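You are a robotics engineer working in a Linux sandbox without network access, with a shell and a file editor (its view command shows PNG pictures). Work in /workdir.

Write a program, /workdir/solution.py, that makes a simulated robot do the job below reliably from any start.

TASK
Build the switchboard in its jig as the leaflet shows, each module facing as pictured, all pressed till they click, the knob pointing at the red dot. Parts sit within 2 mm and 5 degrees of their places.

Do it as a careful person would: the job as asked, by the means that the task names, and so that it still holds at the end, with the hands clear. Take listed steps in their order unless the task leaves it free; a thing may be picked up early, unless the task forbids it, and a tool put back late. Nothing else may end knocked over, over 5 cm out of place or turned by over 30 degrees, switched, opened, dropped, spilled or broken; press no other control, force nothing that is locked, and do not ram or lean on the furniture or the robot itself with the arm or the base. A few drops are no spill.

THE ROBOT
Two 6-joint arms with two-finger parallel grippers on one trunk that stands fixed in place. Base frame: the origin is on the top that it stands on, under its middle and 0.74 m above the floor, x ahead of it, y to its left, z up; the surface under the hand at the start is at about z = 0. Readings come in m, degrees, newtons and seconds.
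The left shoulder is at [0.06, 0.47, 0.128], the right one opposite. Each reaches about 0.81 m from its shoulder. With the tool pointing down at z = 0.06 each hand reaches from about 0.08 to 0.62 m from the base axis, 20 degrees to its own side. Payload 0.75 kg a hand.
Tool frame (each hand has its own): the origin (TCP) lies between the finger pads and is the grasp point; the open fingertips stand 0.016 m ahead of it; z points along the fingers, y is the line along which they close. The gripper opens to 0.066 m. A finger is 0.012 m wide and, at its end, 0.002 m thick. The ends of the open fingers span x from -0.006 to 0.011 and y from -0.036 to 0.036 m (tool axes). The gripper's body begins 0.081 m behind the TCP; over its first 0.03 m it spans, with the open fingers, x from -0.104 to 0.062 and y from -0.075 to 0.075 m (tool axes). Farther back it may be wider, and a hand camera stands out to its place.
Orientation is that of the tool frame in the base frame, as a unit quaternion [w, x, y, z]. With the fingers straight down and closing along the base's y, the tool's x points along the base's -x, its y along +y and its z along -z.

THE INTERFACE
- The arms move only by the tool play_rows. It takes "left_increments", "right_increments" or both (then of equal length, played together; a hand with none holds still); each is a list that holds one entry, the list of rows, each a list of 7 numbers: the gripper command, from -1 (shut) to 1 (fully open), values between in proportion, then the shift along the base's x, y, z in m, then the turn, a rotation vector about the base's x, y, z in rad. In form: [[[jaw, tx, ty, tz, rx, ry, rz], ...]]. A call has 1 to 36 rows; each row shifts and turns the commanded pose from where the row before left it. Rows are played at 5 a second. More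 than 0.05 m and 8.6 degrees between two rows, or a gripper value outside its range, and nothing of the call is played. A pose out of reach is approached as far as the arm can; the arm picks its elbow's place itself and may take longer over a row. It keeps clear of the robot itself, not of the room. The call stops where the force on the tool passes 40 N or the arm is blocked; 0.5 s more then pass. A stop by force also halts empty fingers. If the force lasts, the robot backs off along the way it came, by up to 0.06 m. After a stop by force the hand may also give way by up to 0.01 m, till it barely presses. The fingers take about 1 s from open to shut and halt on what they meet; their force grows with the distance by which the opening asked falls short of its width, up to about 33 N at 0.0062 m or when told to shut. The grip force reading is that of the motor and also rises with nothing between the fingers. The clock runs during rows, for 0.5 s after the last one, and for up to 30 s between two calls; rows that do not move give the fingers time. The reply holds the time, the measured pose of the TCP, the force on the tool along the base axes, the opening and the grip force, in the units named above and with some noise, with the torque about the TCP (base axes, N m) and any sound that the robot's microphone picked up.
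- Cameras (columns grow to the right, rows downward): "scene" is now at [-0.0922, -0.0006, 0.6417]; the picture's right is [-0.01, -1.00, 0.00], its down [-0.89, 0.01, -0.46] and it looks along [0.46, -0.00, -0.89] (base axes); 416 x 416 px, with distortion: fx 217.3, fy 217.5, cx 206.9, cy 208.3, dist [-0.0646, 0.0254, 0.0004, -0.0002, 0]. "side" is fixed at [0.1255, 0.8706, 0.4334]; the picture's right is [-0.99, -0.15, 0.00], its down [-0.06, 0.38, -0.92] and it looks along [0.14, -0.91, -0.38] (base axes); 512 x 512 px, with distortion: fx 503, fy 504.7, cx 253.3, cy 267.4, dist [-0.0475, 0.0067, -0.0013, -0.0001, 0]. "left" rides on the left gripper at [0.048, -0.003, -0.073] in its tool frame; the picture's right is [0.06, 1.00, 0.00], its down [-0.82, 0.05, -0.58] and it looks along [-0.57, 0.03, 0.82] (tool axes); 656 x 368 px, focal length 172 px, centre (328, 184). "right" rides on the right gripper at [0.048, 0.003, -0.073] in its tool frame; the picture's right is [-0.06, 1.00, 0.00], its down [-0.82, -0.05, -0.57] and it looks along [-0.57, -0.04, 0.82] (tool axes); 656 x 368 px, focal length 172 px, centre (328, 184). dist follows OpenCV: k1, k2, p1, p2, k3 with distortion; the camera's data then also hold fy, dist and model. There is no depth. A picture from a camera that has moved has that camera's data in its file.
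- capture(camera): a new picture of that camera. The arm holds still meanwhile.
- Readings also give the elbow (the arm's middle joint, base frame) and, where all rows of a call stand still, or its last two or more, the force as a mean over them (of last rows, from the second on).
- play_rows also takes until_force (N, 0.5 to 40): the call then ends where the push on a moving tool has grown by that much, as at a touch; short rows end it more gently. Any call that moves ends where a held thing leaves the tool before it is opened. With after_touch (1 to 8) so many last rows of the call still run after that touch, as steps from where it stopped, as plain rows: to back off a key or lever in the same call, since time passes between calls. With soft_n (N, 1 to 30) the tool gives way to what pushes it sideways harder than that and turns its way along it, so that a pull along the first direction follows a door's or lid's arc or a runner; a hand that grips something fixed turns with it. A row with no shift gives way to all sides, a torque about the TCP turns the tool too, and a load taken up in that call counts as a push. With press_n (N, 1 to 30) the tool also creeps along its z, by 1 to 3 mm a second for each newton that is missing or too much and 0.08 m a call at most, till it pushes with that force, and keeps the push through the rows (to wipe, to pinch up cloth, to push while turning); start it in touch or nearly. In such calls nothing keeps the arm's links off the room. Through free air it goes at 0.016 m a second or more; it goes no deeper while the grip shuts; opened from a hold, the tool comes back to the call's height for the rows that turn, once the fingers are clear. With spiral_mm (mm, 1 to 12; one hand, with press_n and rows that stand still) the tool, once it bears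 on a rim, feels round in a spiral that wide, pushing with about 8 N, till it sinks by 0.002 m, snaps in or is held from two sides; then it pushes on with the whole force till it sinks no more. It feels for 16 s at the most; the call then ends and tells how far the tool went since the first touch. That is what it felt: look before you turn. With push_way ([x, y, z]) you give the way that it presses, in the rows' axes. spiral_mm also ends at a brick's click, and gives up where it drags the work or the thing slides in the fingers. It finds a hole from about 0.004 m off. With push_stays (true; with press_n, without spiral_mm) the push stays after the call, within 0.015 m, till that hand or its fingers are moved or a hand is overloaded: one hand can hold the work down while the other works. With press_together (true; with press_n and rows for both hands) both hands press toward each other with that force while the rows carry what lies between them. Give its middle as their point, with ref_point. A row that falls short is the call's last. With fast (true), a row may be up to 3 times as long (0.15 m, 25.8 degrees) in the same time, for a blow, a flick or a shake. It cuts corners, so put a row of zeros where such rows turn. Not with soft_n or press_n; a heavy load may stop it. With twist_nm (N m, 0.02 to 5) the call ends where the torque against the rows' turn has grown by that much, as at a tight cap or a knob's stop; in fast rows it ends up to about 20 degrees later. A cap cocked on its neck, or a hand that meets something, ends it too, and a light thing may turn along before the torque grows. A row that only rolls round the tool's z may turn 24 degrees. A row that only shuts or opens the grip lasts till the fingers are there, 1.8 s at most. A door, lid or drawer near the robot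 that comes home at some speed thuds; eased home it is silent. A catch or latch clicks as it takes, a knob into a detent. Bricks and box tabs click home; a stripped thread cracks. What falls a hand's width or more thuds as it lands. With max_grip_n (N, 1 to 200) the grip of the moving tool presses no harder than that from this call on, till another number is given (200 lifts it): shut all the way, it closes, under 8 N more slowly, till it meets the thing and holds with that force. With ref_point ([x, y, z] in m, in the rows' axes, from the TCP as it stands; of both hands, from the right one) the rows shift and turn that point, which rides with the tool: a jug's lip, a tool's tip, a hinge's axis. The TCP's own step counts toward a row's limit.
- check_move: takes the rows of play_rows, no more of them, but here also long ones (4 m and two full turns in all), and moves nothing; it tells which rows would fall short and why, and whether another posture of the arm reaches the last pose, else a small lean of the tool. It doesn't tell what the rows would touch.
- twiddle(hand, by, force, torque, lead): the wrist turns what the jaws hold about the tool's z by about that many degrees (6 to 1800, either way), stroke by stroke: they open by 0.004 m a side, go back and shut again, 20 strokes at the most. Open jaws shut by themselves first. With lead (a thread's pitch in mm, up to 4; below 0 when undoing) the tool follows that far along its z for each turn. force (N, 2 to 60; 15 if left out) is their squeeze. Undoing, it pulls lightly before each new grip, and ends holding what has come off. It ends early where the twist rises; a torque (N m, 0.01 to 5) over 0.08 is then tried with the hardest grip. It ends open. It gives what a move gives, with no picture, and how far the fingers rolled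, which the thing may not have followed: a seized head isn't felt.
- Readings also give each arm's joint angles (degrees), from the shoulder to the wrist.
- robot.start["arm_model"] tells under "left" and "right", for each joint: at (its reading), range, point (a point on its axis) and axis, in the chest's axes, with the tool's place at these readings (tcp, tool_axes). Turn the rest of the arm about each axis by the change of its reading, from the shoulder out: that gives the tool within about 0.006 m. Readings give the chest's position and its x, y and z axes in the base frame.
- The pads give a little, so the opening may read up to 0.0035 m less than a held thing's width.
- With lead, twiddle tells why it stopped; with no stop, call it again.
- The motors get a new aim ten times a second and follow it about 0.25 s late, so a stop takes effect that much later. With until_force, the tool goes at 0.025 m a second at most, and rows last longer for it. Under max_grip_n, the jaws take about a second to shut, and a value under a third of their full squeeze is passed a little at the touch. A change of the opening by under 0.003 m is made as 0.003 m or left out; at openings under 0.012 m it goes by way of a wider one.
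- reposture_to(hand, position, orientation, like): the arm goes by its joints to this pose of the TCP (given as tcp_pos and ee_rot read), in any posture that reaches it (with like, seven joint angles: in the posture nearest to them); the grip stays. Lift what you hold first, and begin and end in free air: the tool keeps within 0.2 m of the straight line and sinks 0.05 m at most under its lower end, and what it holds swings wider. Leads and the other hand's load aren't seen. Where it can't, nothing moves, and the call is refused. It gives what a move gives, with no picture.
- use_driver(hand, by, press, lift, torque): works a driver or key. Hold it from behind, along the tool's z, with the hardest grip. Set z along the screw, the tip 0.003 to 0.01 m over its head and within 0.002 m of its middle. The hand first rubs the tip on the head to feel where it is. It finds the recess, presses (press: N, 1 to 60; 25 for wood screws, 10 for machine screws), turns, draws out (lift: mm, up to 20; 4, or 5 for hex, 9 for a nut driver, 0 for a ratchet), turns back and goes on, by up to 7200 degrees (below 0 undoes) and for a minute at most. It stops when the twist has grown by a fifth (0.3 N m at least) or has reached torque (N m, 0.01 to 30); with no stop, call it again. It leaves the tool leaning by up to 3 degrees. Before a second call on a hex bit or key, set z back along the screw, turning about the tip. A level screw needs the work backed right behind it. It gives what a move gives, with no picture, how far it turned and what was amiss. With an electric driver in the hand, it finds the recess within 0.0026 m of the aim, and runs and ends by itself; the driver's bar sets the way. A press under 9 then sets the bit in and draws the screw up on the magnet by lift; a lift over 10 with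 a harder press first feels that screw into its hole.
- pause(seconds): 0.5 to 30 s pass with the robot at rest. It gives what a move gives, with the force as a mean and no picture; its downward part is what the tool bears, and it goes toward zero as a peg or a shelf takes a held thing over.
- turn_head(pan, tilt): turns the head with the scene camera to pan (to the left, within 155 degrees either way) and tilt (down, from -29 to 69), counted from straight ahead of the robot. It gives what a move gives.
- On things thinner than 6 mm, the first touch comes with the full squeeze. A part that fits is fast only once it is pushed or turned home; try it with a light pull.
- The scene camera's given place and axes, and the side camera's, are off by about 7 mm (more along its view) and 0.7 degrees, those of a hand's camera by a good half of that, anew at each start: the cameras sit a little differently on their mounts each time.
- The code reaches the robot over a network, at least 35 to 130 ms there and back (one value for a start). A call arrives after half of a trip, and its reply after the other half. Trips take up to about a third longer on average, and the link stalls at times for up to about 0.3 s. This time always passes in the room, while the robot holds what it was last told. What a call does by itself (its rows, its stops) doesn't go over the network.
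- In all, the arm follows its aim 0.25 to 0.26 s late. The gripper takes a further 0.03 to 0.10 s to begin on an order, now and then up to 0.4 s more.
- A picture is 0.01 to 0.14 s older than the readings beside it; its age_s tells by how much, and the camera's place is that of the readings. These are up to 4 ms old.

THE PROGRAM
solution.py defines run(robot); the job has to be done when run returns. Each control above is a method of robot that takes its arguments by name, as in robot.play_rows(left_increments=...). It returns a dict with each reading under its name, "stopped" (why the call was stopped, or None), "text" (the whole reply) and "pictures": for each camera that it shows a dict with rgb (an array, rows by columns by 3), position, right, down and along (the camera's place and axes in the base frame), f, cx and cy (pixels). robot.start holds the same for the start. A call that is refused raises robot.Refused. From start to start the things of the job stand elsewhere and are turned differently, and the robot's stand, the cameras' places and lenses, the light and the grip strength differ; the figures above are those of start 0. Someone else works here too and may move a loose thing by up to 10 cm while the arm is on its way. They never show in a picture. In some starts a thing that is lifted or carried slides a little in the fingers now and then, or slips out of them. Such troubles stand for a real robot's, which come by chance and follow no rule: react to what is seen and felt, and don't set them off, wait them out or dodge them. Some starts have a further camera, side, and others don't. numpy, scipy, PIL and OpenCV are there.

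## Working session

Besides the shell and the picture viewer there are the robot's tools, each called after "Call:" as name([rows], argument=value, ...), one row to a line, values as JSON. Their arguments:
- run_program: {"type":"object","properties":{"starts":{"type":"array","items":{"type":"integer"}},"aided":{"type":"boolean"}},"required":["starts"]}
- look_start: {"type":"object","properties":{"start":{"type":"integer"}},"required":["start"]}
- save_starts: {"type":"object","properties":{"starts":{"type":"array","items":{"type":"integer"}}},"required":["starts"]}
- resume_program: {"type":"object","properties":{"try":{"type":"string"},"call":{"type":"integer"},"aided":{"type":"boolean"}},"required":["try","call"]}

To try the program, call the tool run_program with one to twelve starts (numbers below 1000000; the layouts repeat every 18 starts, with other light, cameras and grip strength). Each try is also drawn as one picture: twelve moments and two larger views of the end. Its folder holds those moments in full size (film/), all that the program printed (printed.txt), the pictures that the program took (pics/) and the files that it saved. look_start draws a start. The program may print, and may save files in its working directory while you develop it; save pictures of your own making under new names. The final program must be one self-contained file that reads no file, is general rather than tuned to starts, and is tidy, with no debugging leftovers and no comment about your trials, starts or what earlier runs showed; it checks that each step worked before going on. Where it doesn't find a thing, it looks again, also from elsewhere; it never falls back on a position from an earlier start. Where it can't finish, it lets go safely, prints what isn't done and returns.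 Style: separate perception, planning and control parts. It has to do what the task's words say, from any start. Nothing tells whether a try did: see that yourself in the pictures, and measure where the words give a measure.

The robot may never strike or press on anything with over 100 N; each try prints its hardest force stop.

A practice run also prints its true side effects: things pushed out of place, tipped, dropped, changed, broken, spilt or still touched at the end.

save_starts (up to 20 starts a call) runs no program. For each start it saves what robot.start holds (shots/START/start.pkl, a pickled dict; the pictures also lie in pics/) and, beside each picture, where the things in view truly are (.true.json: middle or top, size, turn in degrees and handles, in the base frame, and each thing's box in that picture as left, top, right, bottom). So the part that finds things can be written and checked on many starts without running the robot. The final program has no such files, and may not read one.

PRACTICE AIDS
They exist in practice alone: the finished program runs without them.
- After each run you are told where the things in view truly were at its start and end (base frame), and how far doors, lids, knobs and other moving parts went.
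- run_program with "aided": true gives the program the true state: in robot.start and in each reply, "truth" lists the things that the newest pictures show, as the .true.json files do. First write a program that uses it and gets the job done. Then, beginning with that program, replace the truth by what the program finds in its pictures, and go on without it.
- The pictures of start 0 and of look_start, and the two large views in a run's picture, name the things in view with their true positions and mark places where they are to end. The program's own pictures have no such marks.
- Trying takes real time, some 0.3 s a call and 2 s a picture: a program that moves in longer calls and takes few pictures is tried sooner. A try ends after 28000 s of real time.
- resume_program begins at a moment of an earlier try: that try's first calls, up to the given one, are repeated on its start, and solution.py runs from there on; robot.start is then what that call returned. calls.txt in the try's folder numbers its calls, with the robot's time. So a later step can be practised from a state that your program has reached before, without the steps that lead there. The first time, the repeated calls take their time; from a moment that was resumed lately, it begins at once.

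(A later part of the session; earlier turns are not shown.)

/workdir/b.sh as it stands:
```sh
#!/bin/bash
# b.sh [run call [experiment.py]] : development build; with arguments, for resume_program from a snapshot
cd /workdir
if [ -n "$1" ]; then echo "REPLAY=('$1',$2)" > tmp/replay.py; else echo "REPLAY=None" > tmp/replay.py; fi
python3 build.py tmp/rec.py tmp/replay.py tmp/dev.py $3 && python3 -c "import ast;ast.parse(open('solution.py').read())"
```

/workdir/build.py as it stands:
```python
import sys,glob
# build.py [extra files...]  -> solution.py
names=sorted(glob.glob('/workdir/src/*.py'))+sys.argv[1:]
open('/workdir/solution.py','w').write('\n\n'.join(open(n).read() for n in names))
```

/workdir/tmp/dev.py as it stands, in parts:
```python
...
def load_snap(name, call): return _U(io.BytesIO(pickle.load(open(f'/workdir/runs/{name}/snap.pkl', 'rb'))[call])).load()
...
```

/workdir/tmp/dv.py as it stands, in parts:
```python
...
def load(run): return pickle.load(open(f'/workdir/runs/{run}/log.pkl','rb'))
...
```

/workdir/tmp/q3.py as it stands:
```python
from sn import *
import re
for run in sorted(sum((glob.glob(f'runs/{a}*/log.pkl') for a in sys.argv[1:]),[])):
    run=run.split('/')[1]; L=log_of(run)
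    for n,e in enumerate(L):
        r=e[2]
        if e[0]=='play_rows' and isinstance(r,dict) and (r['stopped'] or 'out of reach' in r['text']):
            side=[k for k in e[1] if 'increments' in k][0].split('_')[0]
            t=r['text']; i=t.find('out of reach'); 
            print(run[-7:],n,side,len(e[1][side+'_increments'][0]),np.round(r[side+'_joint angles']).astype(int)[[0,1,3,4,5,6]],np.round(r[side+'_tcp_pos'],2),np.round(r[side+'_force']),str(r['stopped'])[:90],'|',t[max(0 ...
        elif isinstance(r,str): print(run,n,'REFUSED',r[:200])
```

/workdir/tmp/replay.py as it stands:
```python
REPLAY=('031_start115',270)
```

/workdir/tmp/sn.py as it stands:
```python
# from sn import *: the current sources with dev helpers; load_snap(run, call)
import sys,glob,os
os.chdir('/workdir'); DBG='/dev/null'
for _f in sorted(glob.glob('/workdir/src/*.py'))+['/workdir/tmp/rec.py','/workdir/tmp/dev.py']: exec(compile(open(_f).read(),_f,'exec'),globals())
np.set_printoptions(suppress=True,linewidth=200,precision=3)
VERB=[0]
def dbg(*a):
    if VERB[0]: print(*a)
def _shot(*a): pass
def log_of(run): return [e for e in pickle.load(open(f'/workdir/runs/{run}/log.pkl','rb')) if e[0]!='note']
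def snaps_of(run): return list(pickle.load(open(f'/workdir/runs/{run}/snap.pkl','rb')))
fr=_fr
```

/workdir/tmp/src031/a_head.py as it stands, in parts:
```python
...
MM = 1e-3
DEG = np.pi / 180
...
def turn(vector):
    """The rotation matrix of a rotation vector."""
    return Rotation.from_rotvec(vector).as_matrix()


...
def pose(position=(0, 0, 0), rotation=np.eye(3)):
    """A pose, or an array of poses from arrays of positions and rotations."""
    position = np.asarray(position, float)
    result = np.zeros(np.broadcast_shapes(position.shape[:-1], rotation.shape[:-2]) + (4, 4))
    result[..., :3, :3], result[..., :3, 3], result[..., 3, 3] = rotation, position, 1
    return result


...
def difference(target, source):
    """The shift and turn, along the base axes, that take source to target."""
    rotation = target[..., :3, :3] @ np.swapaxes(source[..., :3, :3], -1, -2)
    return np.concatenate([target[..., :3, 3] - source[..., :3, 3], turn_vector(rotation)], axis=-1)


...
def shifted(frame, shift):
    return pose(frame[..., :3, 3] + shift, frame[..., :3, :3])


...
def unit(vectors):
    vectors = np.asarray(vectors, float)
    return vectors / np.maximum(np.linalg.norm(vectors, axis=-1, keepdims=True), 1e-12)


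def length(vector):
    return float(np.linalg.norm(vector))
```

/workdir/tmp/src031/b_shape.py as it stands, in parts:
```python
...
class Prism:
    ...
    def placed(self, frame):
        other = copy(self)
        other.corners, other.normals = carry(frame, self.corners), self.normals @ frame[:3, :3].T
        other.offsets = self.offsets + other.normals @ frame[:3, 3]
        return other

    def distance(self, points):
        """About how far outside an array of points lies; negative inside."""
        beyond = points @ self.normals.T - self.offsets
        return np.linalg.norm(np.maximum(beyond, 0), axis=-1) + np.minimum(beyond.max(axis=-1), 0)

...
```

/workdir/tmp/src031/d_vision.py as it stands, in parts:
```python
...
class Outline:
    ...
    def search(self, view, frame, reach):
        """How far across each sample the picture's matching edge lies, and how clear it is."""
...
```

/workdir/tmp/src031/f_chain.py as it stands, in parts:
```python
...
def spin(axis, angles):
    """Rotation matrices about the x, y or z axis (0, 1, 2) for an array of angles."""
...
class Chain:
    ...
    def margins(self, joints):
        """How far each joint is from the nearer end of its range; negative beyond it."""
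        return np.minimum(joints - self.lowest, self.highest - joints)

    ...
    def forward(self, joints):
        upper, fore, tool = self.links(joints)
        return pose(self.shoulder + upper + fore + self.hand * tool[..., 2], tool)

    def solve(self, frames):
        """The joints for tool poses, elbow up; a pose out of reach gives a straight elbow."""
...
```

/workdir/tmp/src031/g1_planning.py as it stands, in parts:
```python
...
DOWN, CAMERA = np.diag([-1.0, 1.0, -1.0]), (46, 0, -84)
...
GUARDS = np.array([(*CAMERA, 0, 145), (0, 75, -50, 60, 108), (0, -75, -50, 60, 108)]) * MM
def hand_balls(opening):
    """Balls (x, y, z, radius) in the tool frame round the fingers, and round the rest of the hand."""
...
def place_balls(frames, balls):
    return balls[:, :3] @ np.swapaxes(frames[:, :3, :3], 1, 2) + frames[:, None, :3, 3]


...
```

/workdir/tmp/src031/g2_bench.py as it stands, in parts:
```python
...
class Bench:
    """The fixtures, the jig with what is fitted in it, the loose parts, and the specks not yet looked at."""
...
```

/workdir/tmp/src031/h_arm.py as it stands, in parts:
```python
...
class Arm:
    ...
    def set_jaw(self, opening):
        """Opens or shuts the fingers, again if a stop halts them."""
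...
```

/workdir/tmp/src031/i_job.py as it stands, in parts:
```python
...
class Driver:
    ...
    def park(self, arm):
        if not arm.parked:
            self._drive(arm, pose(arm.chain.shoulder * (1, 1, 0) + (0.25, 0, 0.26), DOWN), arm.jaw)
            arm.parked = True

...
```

Call:
resume_program(try="031_start115", call=270)

```text
start 115: the program crashed; ended at 476 s after 6 calls; force stops 0; side effects: none; picture: runs/032_start115/film.png
truly, at the start (base frame, m): module grid middle [0.17, 0.204, 0.005], turned -129.0 degrees; pilot light middle [0.377, -0.433, 0.011], turned -154.0 degrees; rocker switch middle [0.173, -0.065, 0.011], turned 14.0 degrees; rocker switch middle [0.008, -0.333, 0.011], turned -99.0 degrees; rocker switch middle [0.2, -0.181, 0.011], turned 111.0 degrees; fan regulator middle [0.211, -0.355, 0.019], turned -54.0 degrees; outlet module middle [0.31, -0.34, 0.015], turned 9.0 degrees; regulator knob middle [0.378, -0.189, 0.007], turned 84.0 degrees; face plate middle [0.47, 0.24, 0.005], turned -54.0 degrees; switchboard leaflet middle [0.586, -0.167, 0.133], turned -93.0 degrees
truly, at the end (base frame, m): module grid middle [0.288, -0.08, 0.035], turned -90.0 degrees; pilot light middle [0.288, 0.0, 0.038], turned 90.0 degrees; rocker switch middle [0.288, -0.023, 0.039], turned -90.0 degrees; rocker switch middle [0.008, -0.333, 0.011], turned -99.0 degrees; rocker switch middle [0.288, -0.046, 0.039], turned -90.0 degrees; fan regulator middle [0.211, -0.355, 0.019], turned -54.0 degrees; outlet module middle [0.31, -0.34, 0.015], turned 9.0 degrees; regulator knob middle [0.378, -0.189, 0.007], turned 84.0 degrees; face plate middle [0.47, 0.24, 0.005], turned -54.0 degrees; green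 spool middle [0.399, 0.79, 0.031], turned -180.0 degrees
Traceback (most recent call last):
  File "solution.py", line 2361, in run
    try: _replay_run(robot)
         ~~~~~~~~~~~^^^^^^^
  File "solution.py", line 2318, in run
    try: _plain_run(R)
         ~~~~~~~~~~^^^
  File "solution.py", line 2355, in _plain_run
    if 'experiment' in globals(): return experiment(job)
                                         ~~~~~~~~~~^^^^^
  File "solution.py", line 2388, in experiment
    arm.follow([deep], rest=1, free=False)
    ~~~~~~~~~~^^^^^^^^^^^^^^^^^^^^^^^^^^^^
  File "solution.py", line 2276, in new
    r = old(*a, **k)
  File "solution.py", line 1696, in follow
    self.follow_joints(rows, rest, free)
    ~~~~~~~~~~~~~~~~~~^^^^^^^^^^^^^^^^^^
  File "solution.py", line 1681, in follow_joints
    self._send(aims, rest)
    ~~~~~~~~~~^^^^^^^^^^^^
  File "solution.py", line 1669, in _send
    raise Shortfall(f"the {self.side} arm fell short")
<run_path>.Shortfall: the right arm fell short
```

```bash
cd /workdir && head -12 runs/032_start115/dbg.txt | cut -c1-200; cd tmp; python3 q3.py 032; python3 - <<'E'
from sn import *
L=log_of('032_start115')
for e in L[-5:]:
    if e[0]=='play_rows': print(np.round(e[1]['right_increments'][0][-2:],4), e[2]['text'][:900],'\n')
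E
```

```text
#270 466s feasible 14 2.0900693516075632
#270 466s [ 71.123 -91.279 142.359  30.026  62.961  97.034] [-0.554 -0.148 -0.819]
#272 472s    refit rocker -> rocker 0.99 [ 0.3  1.1  0.6  0.2  0.3 -0.4]
#274 475s touch [-0.9  0.1  3.7 -0.3  0.1  0.2] [0.7 0.1 3.5]
#276 476s Traceback (most recent call last):
  File "solution.py", line 2318, in run
    try: _plain_run(R)
         ~~~~~~~~~~^^^
  File "solution.py", line 2355, in _plain_run
    if 'experiment' in globals(): return experiment(job)
                                         ~~~~~~~~~~^^^^^
  File "solution.py", line 2388, in experiment
tart115 244 right 1 [ 64  35  72  -1  73 -25] [ 0.29 -0.01  0.06] [1. 3. 0.] None | 2, -0.272, 0.3411] right hand out of reach, approached as far as the arm can: row 1 (row 1: the arm can't take that pose from this posture; short by 0.0 m and 3
tart115 269 right 1 [ 63  30  79  -1  70 -26] [ 0.29 -0.04  0.06] [2. 2. 0.] None | 2, -0.2898, 0.357] right hand out of reach, approached as far as the arm can: row 1 (row 1: the arm can't take that pose from this posture; short by 0.0 m and 4
tart115 276 right 2 [ 72 -13 153  30  64  98] [ 0.01 -0.33  0.04] [-0.  1.  3.] None | 9, -0.479, 0.4341] right hand out of reach, approached as far as the arm can: row 1 (row 1: the arm would meet the robot's body; short by 0.004 m and 0.0 degree
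[[-0.879 -0.    -0.001 -0.007 -0.001  0.002  0.001]
 [-0.879  0.     0.     0.     0.     0.     0.   ]] clock: 473.6
left_tcp_pos: [0.2951, 0.4703, 0.268]
left_ee_rot: [0.018, -0.005, 1.0, 0.011]
left_force: [0.4, 0.0, -0.1]
left_wrist_torque: [-0.02, 0.0, -0.01]
left_grip_width: 0.0578
left_gripper_force: 0.1
left_joint angles: [1.0, -24.3, 0.0, 106.4, -1.3, 95.9, 1.4]
left_elbow: [-0.0088, 0.4711, 0.426]
right_tcp_pos: [0.0136, -0.3277, 0.0405]
right_ee_rot: [-0.22, 0.371, 0.884, -0.181]
right_force: [1.1, 1.1, 3.7]
right_wrist_torque: [-0.11, 0.05, 0.06]
right_grip_width: 0.0041
right_gripper_force: 0.1
right_joint angles: [71.5, -13.9, 0.0, 152.7, 29.5, 65.0, 98.6]
right_elbow: [0.0552, -0.4841, 0.4338]
right joints allow a turn about the tool's z of: [70.0, -60.0]
chest position: [-0.0, 0.0001, 0.1279]
chest axes: [[1.0, 0.0, 0.0], [0.0, 1.0, 0.0], [0.0, 0.0, 1.0]]
head pan, tilt: [-0.1, 62.0] 

[[-0.879  0.    -0.    -0.002  0.001  0.    -0.   ]
 [-0.879  0.     0.     0.     0.     0.     0.   ]] clock: 475.0
left_tcp_pos: [0.295, 0.4703, 0.268]
left_ee_rot: [0.019, -0.005, 1.0, 0.011]
left_force: [0.6, -0.4, -0.9]
left_wrist_torque: [0.03, 0.03, 0.01]
left_grip_width: 0.0578
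left_gripper_force: 0.2
left_joint angles: [1.0, -24.3, 0.0, 106.4, -1.3, 95.9, 1.4]
left_elbow: [-0.0088, 0.4711, 0.426]
right_tcp_pos: [0.0135, -0.3274, 0.0371]
right_ee_rot: [-0.22, 0.37, 0.884, -0.182]
right_force: [0.7, 0.1, 3.5]
right_wrist_torque: [-0.11, 0.03, 0.05]
right_grip_width: 0.0041
right_gripper_force: 0.1
right_joint angles: [71.5, -13.1, 0.0, 152.9, 29.7, 64.1, 98.0]
right_elbow: [0.0569, -0.479, 0.4341]
right joints allow a turn about the tool's z of: [70.0, 0.0]
chest position: [-0.0, 0.0001, 0.1279]
chest axes: [[1.0, 0.0, 0.0], [0.0, 1.0, 0.0], [0.0, 0.0, 1.0]]
head pan, tilt: [-0.1, 62.0] 

[[-0.879 -0.    -0.    -0.004 -0.     0.     0.   ]
 [-0.879  0.     0.     0.     0.     0.     0.   ]] clock: 475.9
left_tcp_pos: [0.295, 0.4703, 0.268]
left_ee_rot: [0.019, -0.005, 1.0, 0.011]
left_force: [0.6, -0.6, -0.4]
left_wrist_torque: [-0.01, -0.02, 0.01]
left_grip_width: 0.0578
left_gripper_force: 0.1
left_joint angles: [1.0, -24.3, 0.0, 106.4, -1.3, 95.9, 1.4]
left_elbow: [-0.0088, 0.4711, 0.426]
right_tcp_pos: [0.0134, -0.3276, 0.0369]
right_ee_rot: [-0.22, 0.37, 0.884, -0.182]
right_force: [-0.1, 0.9, 3.2]
right_wrist_torque: [-0.07, 0.07, 0.05]
right_grip_width: 0.0041
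right_gripper_force: 0.0
right_joint angles: [71.5, -13.1, 0.0, 153.0, 29.7, 64.1, 98.0]
right_elbow: [0.0569, -0.479, 0.4341]
right hand out of reach, approached as far as the arm can: row 1 (row 1: the arm would meet the robot's body; short by 0.004 m and 0.0 degrees)
right joints allow a turn about the tool's z of: [70.0, 0.0]
chest position: [-0.0, 0.0001, 0.1279]
chest axes: [[1.0, 0.0, 0.0], [0.0, 1.0, 0. 
```

```bash
cd /workdir && grep -l "check_move" tmp/*.py; grep -l GUARDS tmp/*.py; ls -la runs/02[89]*/ | head -40; ls -t tmp/*.py | head -30
```

```text
tmp/x2.py
tmp/r1.py
runs/028_start19/:
total 37380
drwxr-xr-x  4 agent agent     4096 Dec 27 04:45 .
drwxr-xr-x 92 agent agent     4096 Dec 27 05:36 ..
-rw-r--r--  1 agent agent    10840 Jan  1  1970 calls.txt
-rw-r--r--  1 agent agent     3423 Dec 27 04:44 dbg.txt
drwxr-xr-x  2 agent agent     4096 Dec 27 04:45 film
-rw-r--r--  1 agent agent   929551 Jan  1  1970 film.png
-rw-r--r--  1 agent agent 37175540 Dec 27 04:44 log.pkl
drwxr-xr-x  2 agent agent     4096 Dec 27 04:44 pics
-rw-r--r--  1 agent agent     1295 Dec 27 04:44 printed.txt
-rw-r--r--  1 agent agent        5 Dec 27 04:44 snap.pkl
-rw-r--r--  1 agent agent   124149 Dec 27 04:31 solution.py

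runs/029_start19/:
total 35528
drwxr-xr-x  4 agent agent     4096 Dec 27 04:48 .
drwxr-xr-x 92 agent agent     4096 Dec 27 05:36 ..
-rw-r--r--  1 agent agent     9968 Jan  1  1970 calls.txt
-rw-r--r--  1 agent agent      981 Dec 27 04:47 dbg.txt
drwxr-xr-x  2 agent agent     4096 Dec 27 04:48 film
-rw-r--r--  1 agent agent   614441 Jan  1  1970 film.png
-rw-r--r--  1 agent agent 35597851 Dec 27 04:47 log.pkl
drwxr-xr-x  2 agent agent     4096 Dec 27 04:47 pics
-rw-r--r--  1 agent agent        0 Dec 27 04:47 printed.txt
-rw-r--r--  1 agent agent        5 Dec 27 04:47 snap.pkl
-rw-r--r--  1 agent agent   123602 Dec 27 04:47 solution.py
tmp/replay.py
tmp/x1.py
tmp/r1.py
tmp/dev.py
tmp/h5.py
tmp/e1.py
tmp/hd.py
tmp/q8.py
tmp/q7.py
tmp/q6.py
tmp/q5.py
tmp/q4.py
tmp/b5.py
tmp/bd.py
tmp/q10.py
tmp/q9.py
tmp/p1.py
tmp/x2.py
tmp/sol_keep.py
tmp/md.py
tmp/q3.py
tmp/q2.py
tmp/q1.py
tmp/b4.py
tmp/b3.py
tmp/e10.py
tmp/e9.py
tmp/g2.py
tmp/g1.py
tmp/rec.py
```

```bash
cd /workdir && cat tmp/x2.py; cat tmp/q9.py tmp/q10.py | head -70; cut -c1-260 runs/028_start19/printed.txt | head; cut -c1-200 runs/029_start19/dbg.txt | head
```

```text
def run(robot):
    st=robot.start
    print({s:[(np.round(r).tolist()) for r in st['arm_model'][s]['range']] for s in ('left','right')})
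    for side,sg in (('left',1),('right',-1)):
        w,x,y,z=st[side+'_ee_rot']; T=pose(st[side+'_tcp_pos'],Rotation.from_quat([x,y,z,w]).as_matrix()); ch=Chain(st,side)
        for p in ((0.18,0.0),(0.16,0.0),(0.14,0.0),(0.10,0.035),(0.14,0.1),(0.10,0.12),(0.05,0.14),(0.0,0.16),(0.06,0.28),(0.01,0.32)):
            G=pose((p[0],sg*p[1],0.06),T[:3,:3]); M=pose((p[0],sg*p[1],0.2),T[:3,:3])
            rows=[[1,*difference(M,T).tolist()],[1,*difference(G,M).tolist()]]
            try: r=robot.check_move(**{side+'_increments':[rows]}); t=r['text']
            except robot.Refused as e: t='REFUSED '+str(e)
            print(side,p,np.degrees(ch.solve(G)).round(),t[:420].replace('\n',' '))
from sn import *
run='025_start25'; L=log_of(run); sn=snaps_of(run); job=load_snap(run,sn[-1]); B=job.bench
best=[]
for n,e in enumerate(L):
    if e[0]=='capture' and e[1].get('camera')=='right':
        p=Recorder.unpack(None,e[2])['pictures']['right']; v=View(p)
        px=v.project(np.array([[0.03,-0.37,0.01]]))[0]; d=length(v.eye-(0.03,-0.37,0))
        if 30<px[0]<620 and 20<px[1]<300 and (np.array([0.03,-0.37,0])-v.eye)@v.frame[:3,2]>0: best.append((d,n))
best.sort(); print(best[:8]); ims=[]
a=B.arms[1]
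for d,n in best[:4]:
    p=Recorder.unpack(None,L[n][2])['pictures']['right']
    r=[e[2] for e in L[:n] if isinstance(e[2],dict) and 'right_tcp_pos' in e[2]][-1]; a._read(r); v=a.view(p)
    im=np.ascontiguousarray(np.uint8(255*(v.rgb[...,::-1]/255)**0.5))
    for pr in B.fixtures[6:8]:
        for i,j,_,_ in pr.edges:
            q=np.linspace(pr.corners[i],pr.corners[j],12); ok=(q-v.eye)@v.frame[:3,2]>.02
            for u in v.project(q[ok]): cv2.circle(im,tuple(np.clip(u,-999,2000).astype(int).tolist()),1,(0,0,255),-1)
    ims.append(im)
cv2.imwrite('/workdir/tmp/a.png',np.vstack([np.hstack(ims[:2]),np.hstack(ims[2:])]))
from sn import *
run='025_start25'; L=log_of(run); sn=snaps_of(run); job=load_snap(run,sn[-1]); B=job.bench; a=B.arms[1]
def view(n):
    p=Recorder.unpack(None,L[n][2])['pictures']['right']
    r=[e[2] for e in L[:n] if isinstance(e[2],dict) and 'right_tcp_pos' in e[2]][-1]; a._read(r); return a.view(p)
def at(v,px,z): r=v.rays(np.array([px],float))[0]; return v.eye+r*(z-v.eye[2])/r[2]
base=a.chain.shoulder+a.model.errors[10:13]; print('base',base, a.model.errors[10:13])
for n,pts in ((392,[(175,152),(184,172),(38,40)]),(272,[(100,125),(172,190)])):
    v=view(n)
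    for px in pts:
        print(n,px,[(z,((p:=at(v,px,z/1000))-base)[:2].round(3).tolist(),round(1000*length((p-base)[:2]))) for z in (0,10,15)])
ims=[]
for n in (392,272,266,260):
    v=view(n); im=np.ascontiguousarray(np.uint8(255*(v.rgb[...,::-1]/255)**0.5)); im=cv2.resize(im[:230,:330],None,fx=2,fy=2)
    F=flat_pose(base[0],base[1],0,22.5*DEG)
    for pr in [disc((0,0),204,(0,12),'dark',8).placed(F),disc((0,0),140,(12,80),'dark',8).placed(F)]:
        for i,j,_,_ in pr.edges:
            q=np.linspace(pr.corners[i],pr.corners[j],12); ok=(q-v.eye)@v.frame[:3,2]>.02
            for u in v.project(q[ok]): cv2.circle(im,tuple(np.clip(2*u+.5,-999,2000).astype(int).tolist()),1,(0,0,255),-1)
    ims.append(im)
cv2.imwrite('/workdir/tmp/a.png',np.vstack([np.hstack(ims[:2]),np.hstack(ims[2:])]))
Traceback (most recent call last):
  File "solution.py", line 2326, in run
    try: _replay_run(robot)
         ~~~~~~~~~~~^^^^^^^
  File "solution.py", line 2283, in run
    try: _plain_run(R)
#456 698s  PRESS plate owed 1
#459 701s    sight board [ 0.1  0.3 -0.1 -0.3 -0.9  0.1]
#462 705s       bear 3.0 [-0.3 -0.   1.1 -0.  -0.3  0.1] tilt [-0.3  1.2] [ 0.7 -0.6  8.2] [ 0.15  0.25 -0.1 ] 3
#463 706s       bear 6.0 [-0.5  0.2  0.9 -0.1 -0.2  0.2] tilt [-0.4  1. ] [ 0.  -0.5  9.8] [-0.14  0.2   0.05] 3
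#464 707s       bear 9.0 [-0.4  0.3  0.6 -0.1  0.1  0.4] tilt [-0.4  0.5] [ 1.3 -3.  11.3] [0.01 0.29 0.07] 3
#465 708s       bear 12.0 [-0.5  0.2  0.6  0.1  0.   0.4] tilt [-0.2  0.3] [-0.3  1.6 13.9] [-0.18  0.35  0.05] 3
#466 709s       bear 15.0 [-0.4  0.2  0.3 -0.   0.   0.4] tilt [-0.3 -0.1] [-0.9  1.6 17. ] [-0.11  0.23  0.19] 3
#467 710s       bear 18.0 [-0.4  0.3  0.3 -0.1  0.1  0.4] tilt [-0.4 -0.3] [-1.3  0.9 20.7] [-0.09 -0.05  0.2 ] 3
#468 711s       bear 21.0 [-0.4  0.2  0.3 -0.   0.1  0.4] tilt [-0.3 -0.1] [ 2.3 -3.  25.9] [0.15 0.4  0.1 ] 4
#468 711s   pushed [-0.2  0.2  0.3 -0.   1.   0.4] [ 2.3 -3.  25.9] clicks 4 pops 0
```

```bash
cd /workdir && cat > tmp/x1.py <<'E'
def experiment(job):
    B = job.bench; arm = B.arms[1]; ch = arm.chain; robot = arm.robot; rng = np.random.default_rng(1)
    job.driver.park(arm)
    T = ch.forward(arm.aim); out = []
    while len(out) < 420:
        head = rng.uniform(-30, 125) * DEG; rad = rng.uniform(0.09, 0.17)
        p = ch.shoulder * (1, 1, 0) + (rad * np.cos(head), rad * np.sin(head), rng.uniform(0.015, 0.12))
        R = turn(spin(2, rng.uniform(0, 7)) @ X * rng.uniform(0, 55) * DEG) @ spin(2, rng.uniform(0, 7)) @ DOWN
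        G = pose(p, R); q = ch.solve(G)
        if ch.margins(q).min() < 0 or abs(q[5]) > 160 * DEG: continue
        wrist = (p - ch.hand * R[:, 2] - ch.shoulder) * (1, 1, 0)
        M = shifted(G, 0.12 * unit(wrist) + 0.03 * Z); qm = ch.solve(M)
        if ch.margins(qm).min() < 0: continue
        path = ch.forward(np.linspace(arm.aim, qm, 7))
        frames = np.concatenate([path, G[None]])
        rows = [[1, *s] for s in difference(frames[1:], frames[:-1]).tolist()]
        try: t = robot.check_move(right_increments=[rows])['text']
        except robot.Refused as e: t = 'REFUSED ' + str(e)
        out.append((M, G, t))
    pickle.dump((ch.shoulder, out), open('probe.pkl', 'wb'))
E
./b.sh 031_start115 270 tmp/x1.py; cat tmp/rec.py
```

```text
import pickle, time
MAX_CALLS, MAX_WALL = 900, 3000
class Recorder:
    def __init__(s, robot, replay=None, upto=0):
        s.robot = robot; s.Refused = robot.Refused; s.t0 = time.time(); s.old = []; s.fresh = 0
        if replay:
            L = [e for e in pickle.load(open(f'/workdir/runs/{replay}/log.pkl', 'rb')) if e[0] != 'note']
            s.start = s.unpack(L[0][2]); s.old = L[1:upto + 1]
        else: s.start = robot.start
        s.log = [('start', {}, s.pack(s.start), 0)]
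    def pack(s, r):
        r = dict(r)
        if r.get('pictures'):
            r['pictures'] = {k: {**p, 'rgb': cv2.imencode('.png', np.asarray(p['rgb']))[1].tobytes()} for k, p in r['pictures'].items()}
        return r
    def unpack(s, r):
        r = dict(r)
        if r.get('pictures'): r['pictures'] = {k: {**p, 'rgb': cv2.imdecode(np.frombuffer(p['rgb'], np.uint8), 1)} for k, p in r['pictures'].items()}
        return r
    def note(s, *a): s.log.append(('note', {}, a, time.time() - s.t0))
    def __getattr__(s, name):
        def call(**kw):
            if s.old:
                e = s.old.pop(0); assert e[0] == name, ('replay differs', len(s.log), e[0], name); s.log.append(e)
                if isinstance(e[2], str): raise s.Refused(e[2])
                return s.unpack(e[2])
            s.fresh += 1
            if s.fresh > MAX_CALLS or time.time() - s.t0 > MAX_WALL: raise SystemExit('dev limit')
            try:
                r = getattr(s.robot, name)(**kw)
            except s.Refused as e:
                s.log.append((name, kw, str(e), time.time() - s.t0)); raise
            s.log.append((name, kw, s.pack(r), time.time() - s.t0)); return r
        return call
    def save(s): pickle.dump(s.log, open('log.pkl', 'wb'))
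```

Call:
resume_program(try="031_start115", call=270)

```text
start 115: the program ran to its end; ended at 509 s after 421 calls; force stops 0; side effects: none; picture: runs/033_start115/film.png
truly, at the start (base frame, m): module grid middle [0.17, 0.204, 0.005], turned -129.0 degrees; pilot light middle [0.377, -0.433, 0.011], turned -154.0 degrees; rocker switch middle [0.173, -0.065, 0.011], turned 14.0 degrees; rocker switch middle [0.008, -0.333, 0.011], turned -99.0 degrees; rocker switch middle [0.2, -0.181, 0.011], turned 111.0 degrees; fan regulator middle [0.211, -0.355, 0.019], turned -54.0 degrees; outlet module middle [0.31, -0.34, 0.015], turned 9.0 degrees; regulator knob middle [0.378, -0.189, 0.007], turned 84.0 degrees; face plate middle [0.47, 0.24, 0.005], turned -54.0 degrees; switchboard leaflet middle [0.586, -0.167, 0.133], turned -93.0 degrees
truly, at the end (base frame, m): module grid middle [0.288, -0.08, 0.035], turned -90.0 degrees; pilot light middle [0.288, 0.0, 0.038], turned 90.0 degrees; rocker switch middle [0.288, -0.023, 0.039], turned -90.0 degrees; rocker switch middle [0.008, -0.333, 0.011], turned -99.0 degrees; rocker switch middle [0.288, -0.046, 0.039], turned -90.0 degrees; fan regulator middle [0.211, -0.355, 0.019], turned -54.0 degrees; outlet module middle [0.31, -0.34, 0.015], turned 9.0 degrees; regulator knob middle [0.378, -0.189, 0.007], turned 84.0 degrees; face plate middle [0.47, 0.24, 0.005], turned -54.0 degrees; green spool middle [0.399, 0.79, 0.031], turned -180.0 degrees
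```

```bash
cd /workdir/tmp && python3 - <<'E'
from sn import *
import re,collections
S,out=pickle.load(open('runs/033_start115/probe.pkl','rb'))
c=collections.Counter(re.sub(r'-?\d+\.?\d*','N',t)[:400] for _,_,t in out)
for k,v in c.most_common(8): print(v,k,'\n')
print([t for _,_,t in out if 'body' in t][:2])
E
```

```text
180 right hand would fall short: row N (row N: the arm would meet the robot's body; short by N m and N degrees; no clear posture reaches the last pose from here) 

174 every row is in reach 

66 right hand would fall short: row N (row N: the arm would meet the robot's body; short by N m and N degrees; no clear posture reaches the last pose from here; it does with the tool turned by [N, N, N] degrees about the base axes) 

["right hand would fall short: row 7 (row 7: the arm would meet the robot's body; short by 0.019 m and 0.0 degrees; no clear posture reaches the last pose from here; it does with the tool turned by [-29.0, 5.0, 5.0] degrees about the base axes)", "right hand would fall short: row 7 (row 7: the arm would meet the robot's body; short by 0.017 m and 0.0 degrees; no clear posture reaches the last pose from here)"]
```

```bash
cd /workdir/tmp && cat > r2.py <<'E'
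from sn import *
import re
from scipy.optimize import least_squares
S,out=pickle.load(open('runs/033_start115/probe.pkl','rb'))
job=load_snap('031_start115',270); ch=job.bench.arms[1].chain
G=np.array([o[1] for o in out]); M=np.array([o[0] for o in out])
short=np.array([float(m.group(1)) if (m:=re.search(r'short by ([\d.]+) m',o[2])) else 0 for o in out]); bad=np.array(['body' in o[2] for o in out])
Bd=shifted(G,unit(M[:,:3,3]-G[:,:3,3])*short[:,None])
def old(T):
    g=place_balls(T,GUARDS)-S+np.outer(GUARDS[:,3],Z); return (np.linalg.norm(g,axis=2)-GUARDS[:,4])*1000
if __name__=='__main__':
    print('old: ok',np.percentile(old(G[~bad]).min(1),[0,5,25,50]),'bad',np.percentile(old(G[bad]).min(1),[50,75,95,100]),'boundary',np.percentile(old(Bd[bad]).min(1),[0,5,25,50,75,95,100]))
    def model(p,T):
        p=p.reshape(-1,6); c=(place_balls(T,p[:,:3]*MM)-S)/MM
        dz=c[...,2]-np.clip(c[...,2],np.minimum(p[:,3],p[:,4]),np.maximum(p[:,3],p[:,4]))
        return np.sqrt(c[...,0]**2+c[...,1]**2+dz**2)-p[:,5]
    def res(p): return np.r_[model(p,Bd[bad]).min(1),np.minimum(model(p,G[~bad]).min(1),0)]
    rng=np.random.default_rng(0)
    for K in (2,3,4,5,6):
        best=None
        for t in range(25):
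            p0=np.c_[rng.normal(0,50,(K,2)),rng.uniform(-130,0,K),rng.uniform(-128,-60,K),rng.uniform(-50,30,K),rng.uniform(100,140,K)].ravel()
            r=least_squares(res,p0,loss='soft_l1',f_scale=1.5,max_nfev=100)
            if best is None or r.cost<best.cost: best=r
        e=res(best.x); print(K,round(best.cost),np.percentile(e[:bad.sum()],[0,5,25,50,75,95,100]),e[bad.sum():].min()); print(best.x.reshape(-1,6).round(), np.bincount(model(best.x,Bd[bad]).argmin(1)))
E
timeout 500 python3 r2.py
```

```text
old: ok [-85.329 -52.318 -17.046   7.967] bad [-32.93   -7.301  19.181  46.059] boundary [-69.412 -49.727 -21.384  -3.209  16.1    43.526  67.866]
2 2343 [-24.44  -11.53   -3.79    0.87    6.171  18.116  29.265] -16.430896914096934
[[   -2.    27.   -31. -1211.   -95.   148.]
 [   -0.   -23.   -36.  -103.  -111.   155.]] [107 139]
3 2139 [-25.078 -10.844  -3.766   0.992   5.745  15.952  27.1  ] -14.741387725928888
[[   0.  -25.  -33. -191. -103.  151.]
 [ -15.   15. -146. -119. -119.  215.]
 [   1.   26.  -19. -105.  -95.  142.]] [123  28  95]
4 2014 [-20.124 -10.291  -3.321   0.787   5.75   15.302  25.578] -18.107715472241395
[[   1.  -33.   33. -124. -139.  111.]
 [ -10.  -17.  -66. -123. -115.  173.]
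 [  18.  -40.  -25.  -99.  -91.  124.]
 [  -0.   30.  -30. -101.  -95.  145.]] [ 29  56  59 102]
5 2007 [-24.102 -12.195  -2.874   0.395   5.317  14.852  28.91 ] -17.365400029297177
[[   5.   15.   13. -103. -115.  124.]
 [   1.  -26.  -35. -109. -105.  153.]
 [   2.   36.  -34.  -92. -100.  140.]
 [ -41.    6. -140. -106.   -1.  119.]
 [   8.   35.  -61. -113.  -34.   84.]] [ 38 120  73  15]
6 1946 [-24.825 -11.486  -3.174   0.586   5.136  15.739  29.639] -15.425584217682967
[[   -1.    31.   -34.  -108.   -95.   146.]
 [  -59.    21.   115.   -90.   -13.    25.]
 [    1.   -26.   -34.  -104.  -104.   152.]
 [   -4.   -35.    51.   -98.   -64.    24.]
 [-2316.  -251.   683.  -106.  -103.  2265.]
 [   32.    21.    41.   -97.   -89.    83.]] [ 92   4 128   0   7  15]
```

```bash
cd /workdir/tmp && cat > r3.py <<'E'
from r2 import *
print(sorted((short[bad]*1000).astype(int).tolist()))
print(sorted(set(re.findall(r'and ([\d.]+) degrees',' '.join(o[2] for o in out)))))
def model(p,T):
    p=p.reshape(-1,6); c=(place_balls(T,p[:,:3]*MM)-S)/MM
    dz=c[...,2]-np.clip(c[...,2],np.minimum(p[:,3],p[:,4]),np.maximum(p[:,3],p[:,4]))
    return np.sqrt(c[...,0]**2+c[...,1]**2+dz**2)-p[:,5]
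def res(p): return np.r_[np.maximum(model(p,G[bad]).min(1)+1,0),np.minimum(model(p,G[~bad]).min(1)-1,0),np.minimum(model(p,Bd[bad]).min(1)+2,0)*.3]
rng=np.random.default_rng(0)
for K in (2,3,4):
    best=None
    for t in range(25):
        p0=np.c_[rng.normal(0,40,(K,2)),rng.uniform(-130,0,K),rng.uniform(-128,-60,K),rng.uniform(-90,30,K),rng.uniform(110,150,K)].ravel()
        r=least_squares(res,p0,loss='soft_l1',f_scale=1.5,max_nfev=100)
        if best is None or r.cost<best.cost: best=r
    e=res(best.x); print(K,round(best.cost),np.sort(np.abs(e[:420]))[-12:].round()); print(best.x.reshape(-1,6).round(), np.bincount(model(best.x,Bd[bad]).argmin(1)),np.percentile(model(best.x,Bd[bad]).min(1),[0,5,25,50,75,95,100]))
E
timeout 500 python3 r3.py
```

```text
[4, 4, 4, 4, 4, 4, 5, 5, 5, 5, 5, 6, 6, 6, 6, 6, 6, 6, 7, 7, 8, 8, 8, 8, 8, 8, 8, 8, 8, 9, 9, 9, 9, 10, 10, 10, 10, 11, 11, 12, 12, 12, 12, 12, 13, 13, 13, 13, 13, 13, 13, 13, 14, 14, 14, 14, 14, 14, 14, 15, 15, 16, 16, 16, 16, 17, 17, 17, 18, 18, 18, 18, 18, 18, 19, 19, 19, 19, 19, 19, 19, 20, 20, 20, 20, 20, 20, 20, 21, 21, 21, 21, 21, 21, 21, 22, 22, 23, 23, 23, 23, 23, 24, 24, 24, 24, 24, 24, 25, 25, 25, 25, 25, 26, 26, 26, 26, 27, 27, 27, 27, 27, 28, 28, 29, 29, 30, 30, 30, 30, 31, 31, 31, 32, 32, 32, 32, 33, 33, 34, 34, 34, 34, 34, 34, 35, 35, 35, 35, 35, 36, 36, 36, 37, 38, 39, 39, 39, 40, 40, 40, 40, 41, 41, 41, 41, 41, 42, 42, 42, 42, 42, 42, 43, 44, 44, 45, 45, 45, 45, 45, 45, 45, 46, 46, 46, 46, 46, 47, 48, 48, 48, 49, 49, 50, 50, 50, 50, 52, 52, 53, 54, 54, 54, 54, 54, 54, 54, 55, 55, 56, 56, 56, 56, 57, 58, 58, 58, 59, 59, 59, 62, 63, 64, 65, 65, 65, 66, 66, 67, 68, 68, 70, 71, 74, 75, 79, 80, 80, 86, 89, 90, 90, 93, 97, 105]
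['0.0']
2 368 [ 8.  8.  8.  9.  9. 11. 13. 13. 15. 15. 20. 25.]
[[  -1.   21.  -30. -123.  -98.  147.]
 [  -2.  -17.  -46.  -99. -121.  156.]] [114 132] [-17.596  -7.845   0.668   6.199  10.969  23.523  35.483]
3 276 [ 6.  7.  7.  9.  9. 10. 10. 11. 12. 13. 18. 21.]
[[   6.  -15.  -17. -105. -105.  139.]
 [   1.   29.  -28. -120.  -99.  142.]
 [  -6.  -19.  -71.  -96.  -96.  162.]] [71 97 78] [-12.862  -7.542   0.62    6.416  11.82   19.61   29.697]
4 263 [ 5.  7.  8.  8.  8.  9.  9. 10. 10. 16. 17. 21.]
[[   5.  -15.  -13. -110. -108.  137.]
 [  -4.  -18.  -70.  -95.  -96.  161.]
 [  14.   25.   28. -109.   11.   67.]
 [   1.   28.  -29. -125.  -99.  143.]] [63 85  1 97] [-12.59   -7.603   0.44    6.418  11.486  20.363  30.418]
```

```bash
cd /workdir/tmp && cat > r4.py <<'E'
from r2 import *
base=[p.placed(pose(S*(1,1,0))) for p in Bench.ARM_BASE]
for op in (0.066,0.058):
  f,b=hand_balls(op); balls=np.vstack([f,b])
  def D(T): 
    c=place_balls(T,balls); return np.stack([p.distance(c)-balls[:,3] for p in base],-1)*1000
  d=D(Bd[bad]); m=d.reshape(len(d),-1).min(1); k=d.reshape(len(d),-1).argmin(1)
  print(op,np.percentile(m,[0,5,25,50,75,95,100]),'ok',np.percentile(D(G[~bad]).min((1,2)),[0,5,25,50]))
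  for kk in np.unique(k): print(balls[kk//4]*1000,kk%4,(k==kk).sum(),np.percentile(m[k==kk],[0,25,50,75,100]).round())
E
python3 r4.py
```

```text
0.066 [-34.567 -20.876   4.759  21.805  31.583  42.589  50.411] ok [-22.342  -7.982  12.118  29.086]
[ 0.5 34.  14.   3. ] 0 7 [11. 15. 19. 22. 38.]
[ 0.5 34.  14.   3. ] 1 2 [13. 22. 31. 40. 49.]
[  0.5 -34.   14.    3. ] 0 4 [21. 23. 26. 32. 44.]
[  0.5 -34.   14.    3. ] 1 3 [11. 24. 37. 37. 37.]
[ 6.5 34.  14.   3. ] 0 9 [ 5. 17. 23. 29. 38.]
[ 6.5 34.  14.   3. ] 1 4 [29. 31. 32. 36. 45.]
[ 6.5 34.  14.   3. ] 2 1 [5. 5. 5. 5. 5.]
[  6.5 -34.   14.    3. ] 0 13 [ 1. 12. 26. 29. 34.]
[  6.5 -34.   14.    3. ] 1 9 [ 9. 27. 38. 43. 50.]
[ -1. -36.   8.   5.] 0 1 [19. 19. 19. 19. 19.]
[ -1. -36.   8.   5.] 1 1 [42. 42. 42. 42. 42.]
[ 6.5 36.   8.   5. ] 0 1 [21. 21. 21. 21. 21.]
[ 6.5 36.   8.   5. ] 1 3 [23. 29. 35. 41. 47.]
[  6.5 -36.    8.    5. ] 0 4 [22. 26. 33. 39. 39.]
[-3.  38.5  0.   7. ] 0 3 [22. 25. 27. 27. 28.]
[ -3.  -38.5   0.    7. ] 1 2 [30. 32. 34. 36. 38.]
[ 7.  38.5  0.   7. ] 0 1 [23. 23. 23. 23. 23.]
[ 7.  38.5  0.   7. ] 1 2 [32. 35. 37. 39. 42.]
[  7.  -38.5   0.    7. ] 0 3 [11. 14. 18. 29. 40.]
[  7.  -38.5   0.    7. ] 1 5 [29. 38. 40. 44. 45.]
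[  7.  -38.5   0.    7. ] 3 1 [26. 26. 26. 26. 26.]
[ -5.  42. -12.  10.] 1 3 [27. 30. 32. 39. 46.]
[ -5. -42. -12.  10.] 0 1 [22. 22. 22. 22. 22.]
[ -5. -42. -12.  10.] 1 4 [29. 31. 34. 36. 39.]
[ -5. -42. -12.  10.] 3 1 [30. 30. 30. 30. 30.]
[  7.  42. -12.  10.] 1 2 [36. 37. 38. 39. 40.]
[  7.  42. -12.  10.] 2 1 [29. 29. 29. 29. 29.]
[  7. -42. -12.  10.] 1 2 [29. 32. 35. 38. 41.]
[  7. -42. -12.  10.] 2 1 [14. 14. 14. 14. 14.]
[  0.  45. -26.  18.] 0 2 [20. 25. 29. 34. 38.]
[  0.  45. -26.  18.] 1 4 [22. 27. 29. 33. 45.]
[  0. -45. -26.  18.] 1 5 [23. 28. 29. 40. 43.]
[  0.  51. -50.  25.] 1 11 [25. 27. 28. 33. 40.]
[  0.  51. -50.  25.] 2 3 [-20. -20. -19. -16. -12.]
[  0. -51. -50.  25.] 1 11 [ 6. 28. 33. 36. 44.]
[  0. -51. -50.  25.] 2 8 [-31. -25. -14.  -1.  16.]
[  0. -51. -50.  25.] 3 1 [28. 28. 28. 28. 28.]
[  0. -55. -92.  30.] 1 2 [21. 25. 29. 33. 37.]
[  0. -55. -92.  30.] 2 18 [-33.  -1.  10.  16.  39.]
[  0.  55. -92.  30.] 1 6 [14. 18. 22. 24. 30.]
[  0.  55. -92.  30.] 2 13 [-19.  -4.   4.  14.  35.]
[ 46.   0. -84.  26.] 1 5 [ 5. 11. 13. 31. 32.]
[ 46.   0. -84.  26.] 2 28 [-19.  -1.  15.  22.  35.]
[ -85.    0. -102.   30.] 1 6 [-2.  2. 19. 31. 33.]
[ -85.    0. -102.   30.] 2 29 [-35. -21.  -9.   3.  26.]
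0.058 [-34.567 -20.774   4.582  23.407  32.835  44.503  50.998] ok [-22.342  -7.729  12.939  30.966]
[ 0.5 30.  14.   3. ] 0 8 [ 4. 17. 21. 24. 38.]
[ 0.5 30.  14.   3. ] 1 2 [16. 24. 33. 41. 50.]
[  0.5 -30.   14.    3. ] 0 4 [24. 27. 36. 44. 45.]
[  0.5 -30.   14.    3. ] 1 2 [36. 36. 36. 36. 36.]
[ 6.5 30.  14.   3. ] 0 10 [13. 26. 28. 34. 38.]
[ 6.5 30.  14.   3. ] 1 3 [30. 33. 35. 40. 45.]
[ 6.5 30.  14.   3. ] 2 1 [9. 9. 9. 9. 9.]
[  6.5 -30.   14.    3. ] 0 16 [ 1. 15. 28. 29. 42.]
[  6.5 -30.   14.    3. ] 1 9 [ 8. 30. 41. 43. 51.]
[-1. 32.  8.  5.] 0 1 [14. 14. 14. 14. 14.]
[ -1. -32.   8.   5.] 0 2 [22. 22. 23. 24. 24.]
[ -1. -32.   8.   5.] 1 2 [15. 23. 30. 38. 46.]
[ 6.5 32.   8.   5. ] 0 2 [20. 21. 22. 24. 25.]
[ 6.5 32.   8.   5. ] 1 2 [25. 32. 38. 45. 51.]
[  6.5 -32.    8.    5. ] 0 3 [25. 32. 40. 41. 42.]
[  6.5 -32.    8.    5. ] 1 1 [33. 33. 33. 33. 33.]
[-3.  34.5  0.   7. ] 0 3 [26. 28. 30. 30. 31.]
[ -3.  -34.5   0.    7. ] 1 1 [33. 33. 33. 33. 33.]
[ 7.  34.5  0.   7. ] 0 1 [25. 25. 25. 25. 25.]
[ 7.  34.5  0.   7. ] 1 2 [37. 37. 37. 38. 38.]
[  7.  -34.5   0.    7. ] 0 4 [13. 17. 25. 33. 42.]
[  7.  -34.5   0.    7. ] 1 3 [41. 43. 45. 47. 48.]
[ -5.  38. -12.  10.] 1 3 [30. 33. 36. 42. 48.]
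[ -5. -38. -12.  10.] 1 4 [30. 33. 36. 38. 41.]
[  7.  38. -12.  10.] 1 3 [40. 42. 44. 44. 45.]
[  7.  38. -12.  10.] 2 1 [31. 31. 31. 31. 31.]
[  7. -38. -12.  10.] 1 1 [43. 43. 43. 43. 43.]
[  7. -38. -12.  10.] 2 1 [16. 16. 16. 16. 16.]
[  0.  41. -26.  18.] 0 2 [23. 28. 32. 37. 41.]
[  0.  41. -26.  18.] 1 3 [26. 30. 34. 41. 47.]
[  0. -41. -26.  18.] 0 1 [25. 25. 25. 25. 25.]
[  0. -41. -26.  18.] 1 5 [28. 31. 34. 42. 44.]
[  0.  47. -50.  25.] 1 5 [29. 33. 33. 37. 42.]
[  0.  47. -50.  25.] 2 3 [-17. -16. -14. -12. -10.]
[  0. -47. -50.  25.] 1 11 [11. 32. 37. 39. 47.]
[  0. -47. -50.  25.] 2 5 [-27. -24. -23.  -7.   9.]
[  0. -55. -92.  30.] 1 2 [21. 25. 29. 33. 37.]
[  0. -55. -92.  30.] 2 21 [-33.  -2.  10.  16.  39.]
[  0.  55. -92.  30.] 1 7 [14. 19. 22. 28. 38.]
[  0.  55. -92.  30.] 2 17 [-19.  -3.  13.  28.  35.]
[ 46.   0. -84.  26.] 1 5 [ 5. 11. 13. 31. 32.]
[ 46.   0. -84.  26.] 2 28 [-19.  -1.  15.  22.  35.]
[ -85.    0. -102.   30.] 0 1 [29. 29. 29. 29. 29.]
[ -85.    0. -102.   30.] 1 6 [-2.  2. 19. 31. 33.]
[ -85.    0. -102.   30.] 2 29 [-35. -21.  -9.   3.  26.]
```

```bash
cd /workdir && cat > tmp/x1.py <<'E'
def experiment(job):
    B = job.bench; arm = B.arms[1]; ch = arm.chain; robot = arm.robot; rng = np.random.default_rng(2)
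    job.driver.park(arm)
    out = []
    for actual in (66, 4):
      arm.set_jaw(actual * MM); n = 0
      rng = np.random.default_rng(2)
      while n < (560 if actual == 66 else 140):
        head = rng.uniform(-30, 125) * DEG; rad = rng.uniform(0.08, 0.12)
        p = ch.shoulder * (1, 1, 0) + (rad * np.cos(head), rad * np.sin(head), rng.uniform(0.015, 0.06) if rng.uniform() < .7 else rng.uniform(0.06, 0.13))
        R = turn(spin(2, rng.uniform(0, 7)) @ X * rng.uniform(0, 58) * DEG) @ spin(2, rng.uniform(0, 7)) @ DOWN
        G = pose(p, R); q = ch.solve(G)
        wrist = (p - ch.hand * R[:, 2] - ch.shoulder) * (1, 1, 0)
        way = unit(unit(wrist) + unit((p - ch.shoulder) * (1, 1, 0)))
        line = shifted(G, np.outer(np.arange(28, -1, -1) * 4.5 * MM, way)); qs = ch.solve(line)
        if ch.margins(qs[:18]).min() < 0 or np.abs(qs[:, 5]).max() > 160 * DEG: continue
        frames = np.concatenate([ch.forward(np.linspace(arm.aim, qs[0], 7))[:-1], line])
        jaw = 1 if actual == 66 else -0.9
        rows = [[jaw, *s] for s in difference(frames[1:], frames[:-1]).tolist()]
        try: t = robot.check_move(right_increments=[rows])['text']
        except robot.Refused as e: t = 'REFUSED ' + str(e)
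        out.append((actual, frames, t)); n += 1
    pickle.dump((ch.shoulder, out), open('probe.pkl', 'wb'))
E
./b.sh 031_start115 270 tmp/x1.py
```

```text
(no output)
```

Call:
resume_program(try="031_start115", call=270)

```text
start 115: the program ran to its end; ended at 538 s after 703 calls; force stops 0; side effects: none; picture: runs/034_start115/film.png
truly, at the start (base frame, m): module grid middle [0.17, 0.204, 0.005], turned -129.0 degrees; pilot light middle [0.377, -0.433, 0.011], turned -154.0 degrees; rocker switch middle [0.173, -0.065, 0.011], turned 14.0 degrees; rocker switch middle [0.008, -0.333, 0.011], turned -99.0 degrees; rocker switch middle [0.2, -0.181, 0.011], turned 111.0 degrees; fan regulator middle [0.211, -0.355, 0.019], turned -54.0 degrees; outlet module middle [0.31, -0.34, 0.015], turned 9.0 degrees; regulator knob middle [0.378, -0.189, 0.007], turned 84.0 degrees; face plate middle [0.47, 0.24, 0.005], turned -54.0 degrees; switchboard leaflet middle [0.586, -0.167, 0.133], turned -93.0 degrees
truly, at the end (base frame, m): module grid middle [0.288, -0.08, 0.035], turned -90.0 degrees; pilot light middle [0.288, 0.0, 0.038], turned 90.0 degrees; rocker switch middle [0.288, -0.023, 0.039], turned -90.0 degrees; rocker switch middle [0.008, -0.333, 0.011], turned -99.0 degrees; rocker switch middle [0.288, -0.046, 0.039], turned -90.0 degrees; fan regulator middle [0.211, -0.355, 0.019], turned -54.0 degrees; outlet module middle [0.31, -0.34, 0.015], turned 9.0 degrees; regulator knob middle [0.378, -0.189, 0.007], turned 84.0 degrees; face plate middle [0.47, 0.24, 0.005], turned -54.0 degrees; green spool middle [0.399, 0.79, 0.031], turned -180.0 degrees
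```

```bash
cd /workdir/tmp && cat > r5.py <<'E'
from sn import *
import re
from scipy.optimize import least_squares
S,out=pickle.load(open('runs/034_start115/probe.pkl','rb'))
ch=load_snap('031_start115',270).bench.arms[1].chain
R=[]
for op,fr_,t in out:
    m=re.search(r'\(row (\d+): ([^;]*); short by ([\d.]+) m',t)
    if not m: R.append((op,None,fr_[-1],0,t)); continue
    k=int(m.group(1)); s=float(m.group(3)); back=unit(fr_[-2,:3,3]-fr_[-1,:3,3])
    R.append((op,'body' in m.group(2) and k>7 and s<0.012,shifted(fr_[k],back*s),s,t))
Bd=np.array([r[2] for r in R if r[0]==66 and r[1]]); OK=np.array([r[2] for r in R if r[0]==66 and r[1] is None])
if __name__=='__main__':
    print([r[4] for r in R[:3]]); print(len(Bd),len(OK),np.bincount([int(r[3]*1000+.5) for r in R]))
    print('closed vs open',np.array([length(a[2][:3,3]-b[2][:3,3])*1000 for a,b in zip(R[:140],R[560:])]).round())
    base=[p.placed(pose(S*(1,1,0))) for p in Bench.ARM_BASE]
    f,b=hand_balls(0.066); balls=np.vstack([f,b])
    c=place_balls(Bd,balls); d=np.stack([p.distance(c)-balls[:,3] for p in base],-1)[...,[0,1,3]]*1000
    m=d.reshape(len(d),-1).min(1); print(np.percentile(m,[0,5,25,50,75,95,100]))
E
python3 r5.py
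```

```text
["right hand would fall short: row 21, 22, 23, 24, 25, 26, 27, 28, 29, 30, 31, 32, 33, 34 (row 21: the arm would meet the robot's body; short by 0.007 m and 0.0 degrees; no clear posture reaches the last pose from here)", 'every row is in reach', "right hand would fall short: row 26, 27, 28, 29, 30, 31, 32, 33, 34 (row 26: the arm would meet the robot's body; short by 0.006 m and 0.0 degrees; no clear posture reaches the last pose from here)"]
521 34 [ 52   0   0  58 173 160 122 118  15   0   0   2]
closed vs open [28.  0. 24. 23.  0. 22. 26. 16.  0.  0. 25. 33. 15. 10. 26. 12. 12.  8.  6. 17.  1.  0. 19. 29.  0. 11. 32.  2.  0.  9.  6. 11. 20. 32. 30.  0. 15. 23. 25.  0. 21. 28. 16.  9.  3. 27. 18.  0. 54.
  0. 23.  0. 19. 16. 12. 25. 29.  0.  5. 32.  8.  0. 29. 26.  5. 11.  3.  0.  9. 16. 24. 18.  0. 19.  0. 28. 12. 18.  0. 13.  0. 26.  0. 19.  0.  1.  3.  0.  0.  0.  6. 15.  9. 25.  9. 10. 10.  8.
  0.  8. 16.  4.  8. 31. 23.  0.  0. 17. 16. 13. 27. 30. 28. 12. 30. 24. 26. 27.  3. 33.  8. 32.  8. 28. 11.  2.  8. 31. 13.  1. 10. 29.  2. 24.  0. 22.  3.  0. 26. 26.]
[-9.851  5.234 20.743 29.632 36.665 43.382 51.712]
```

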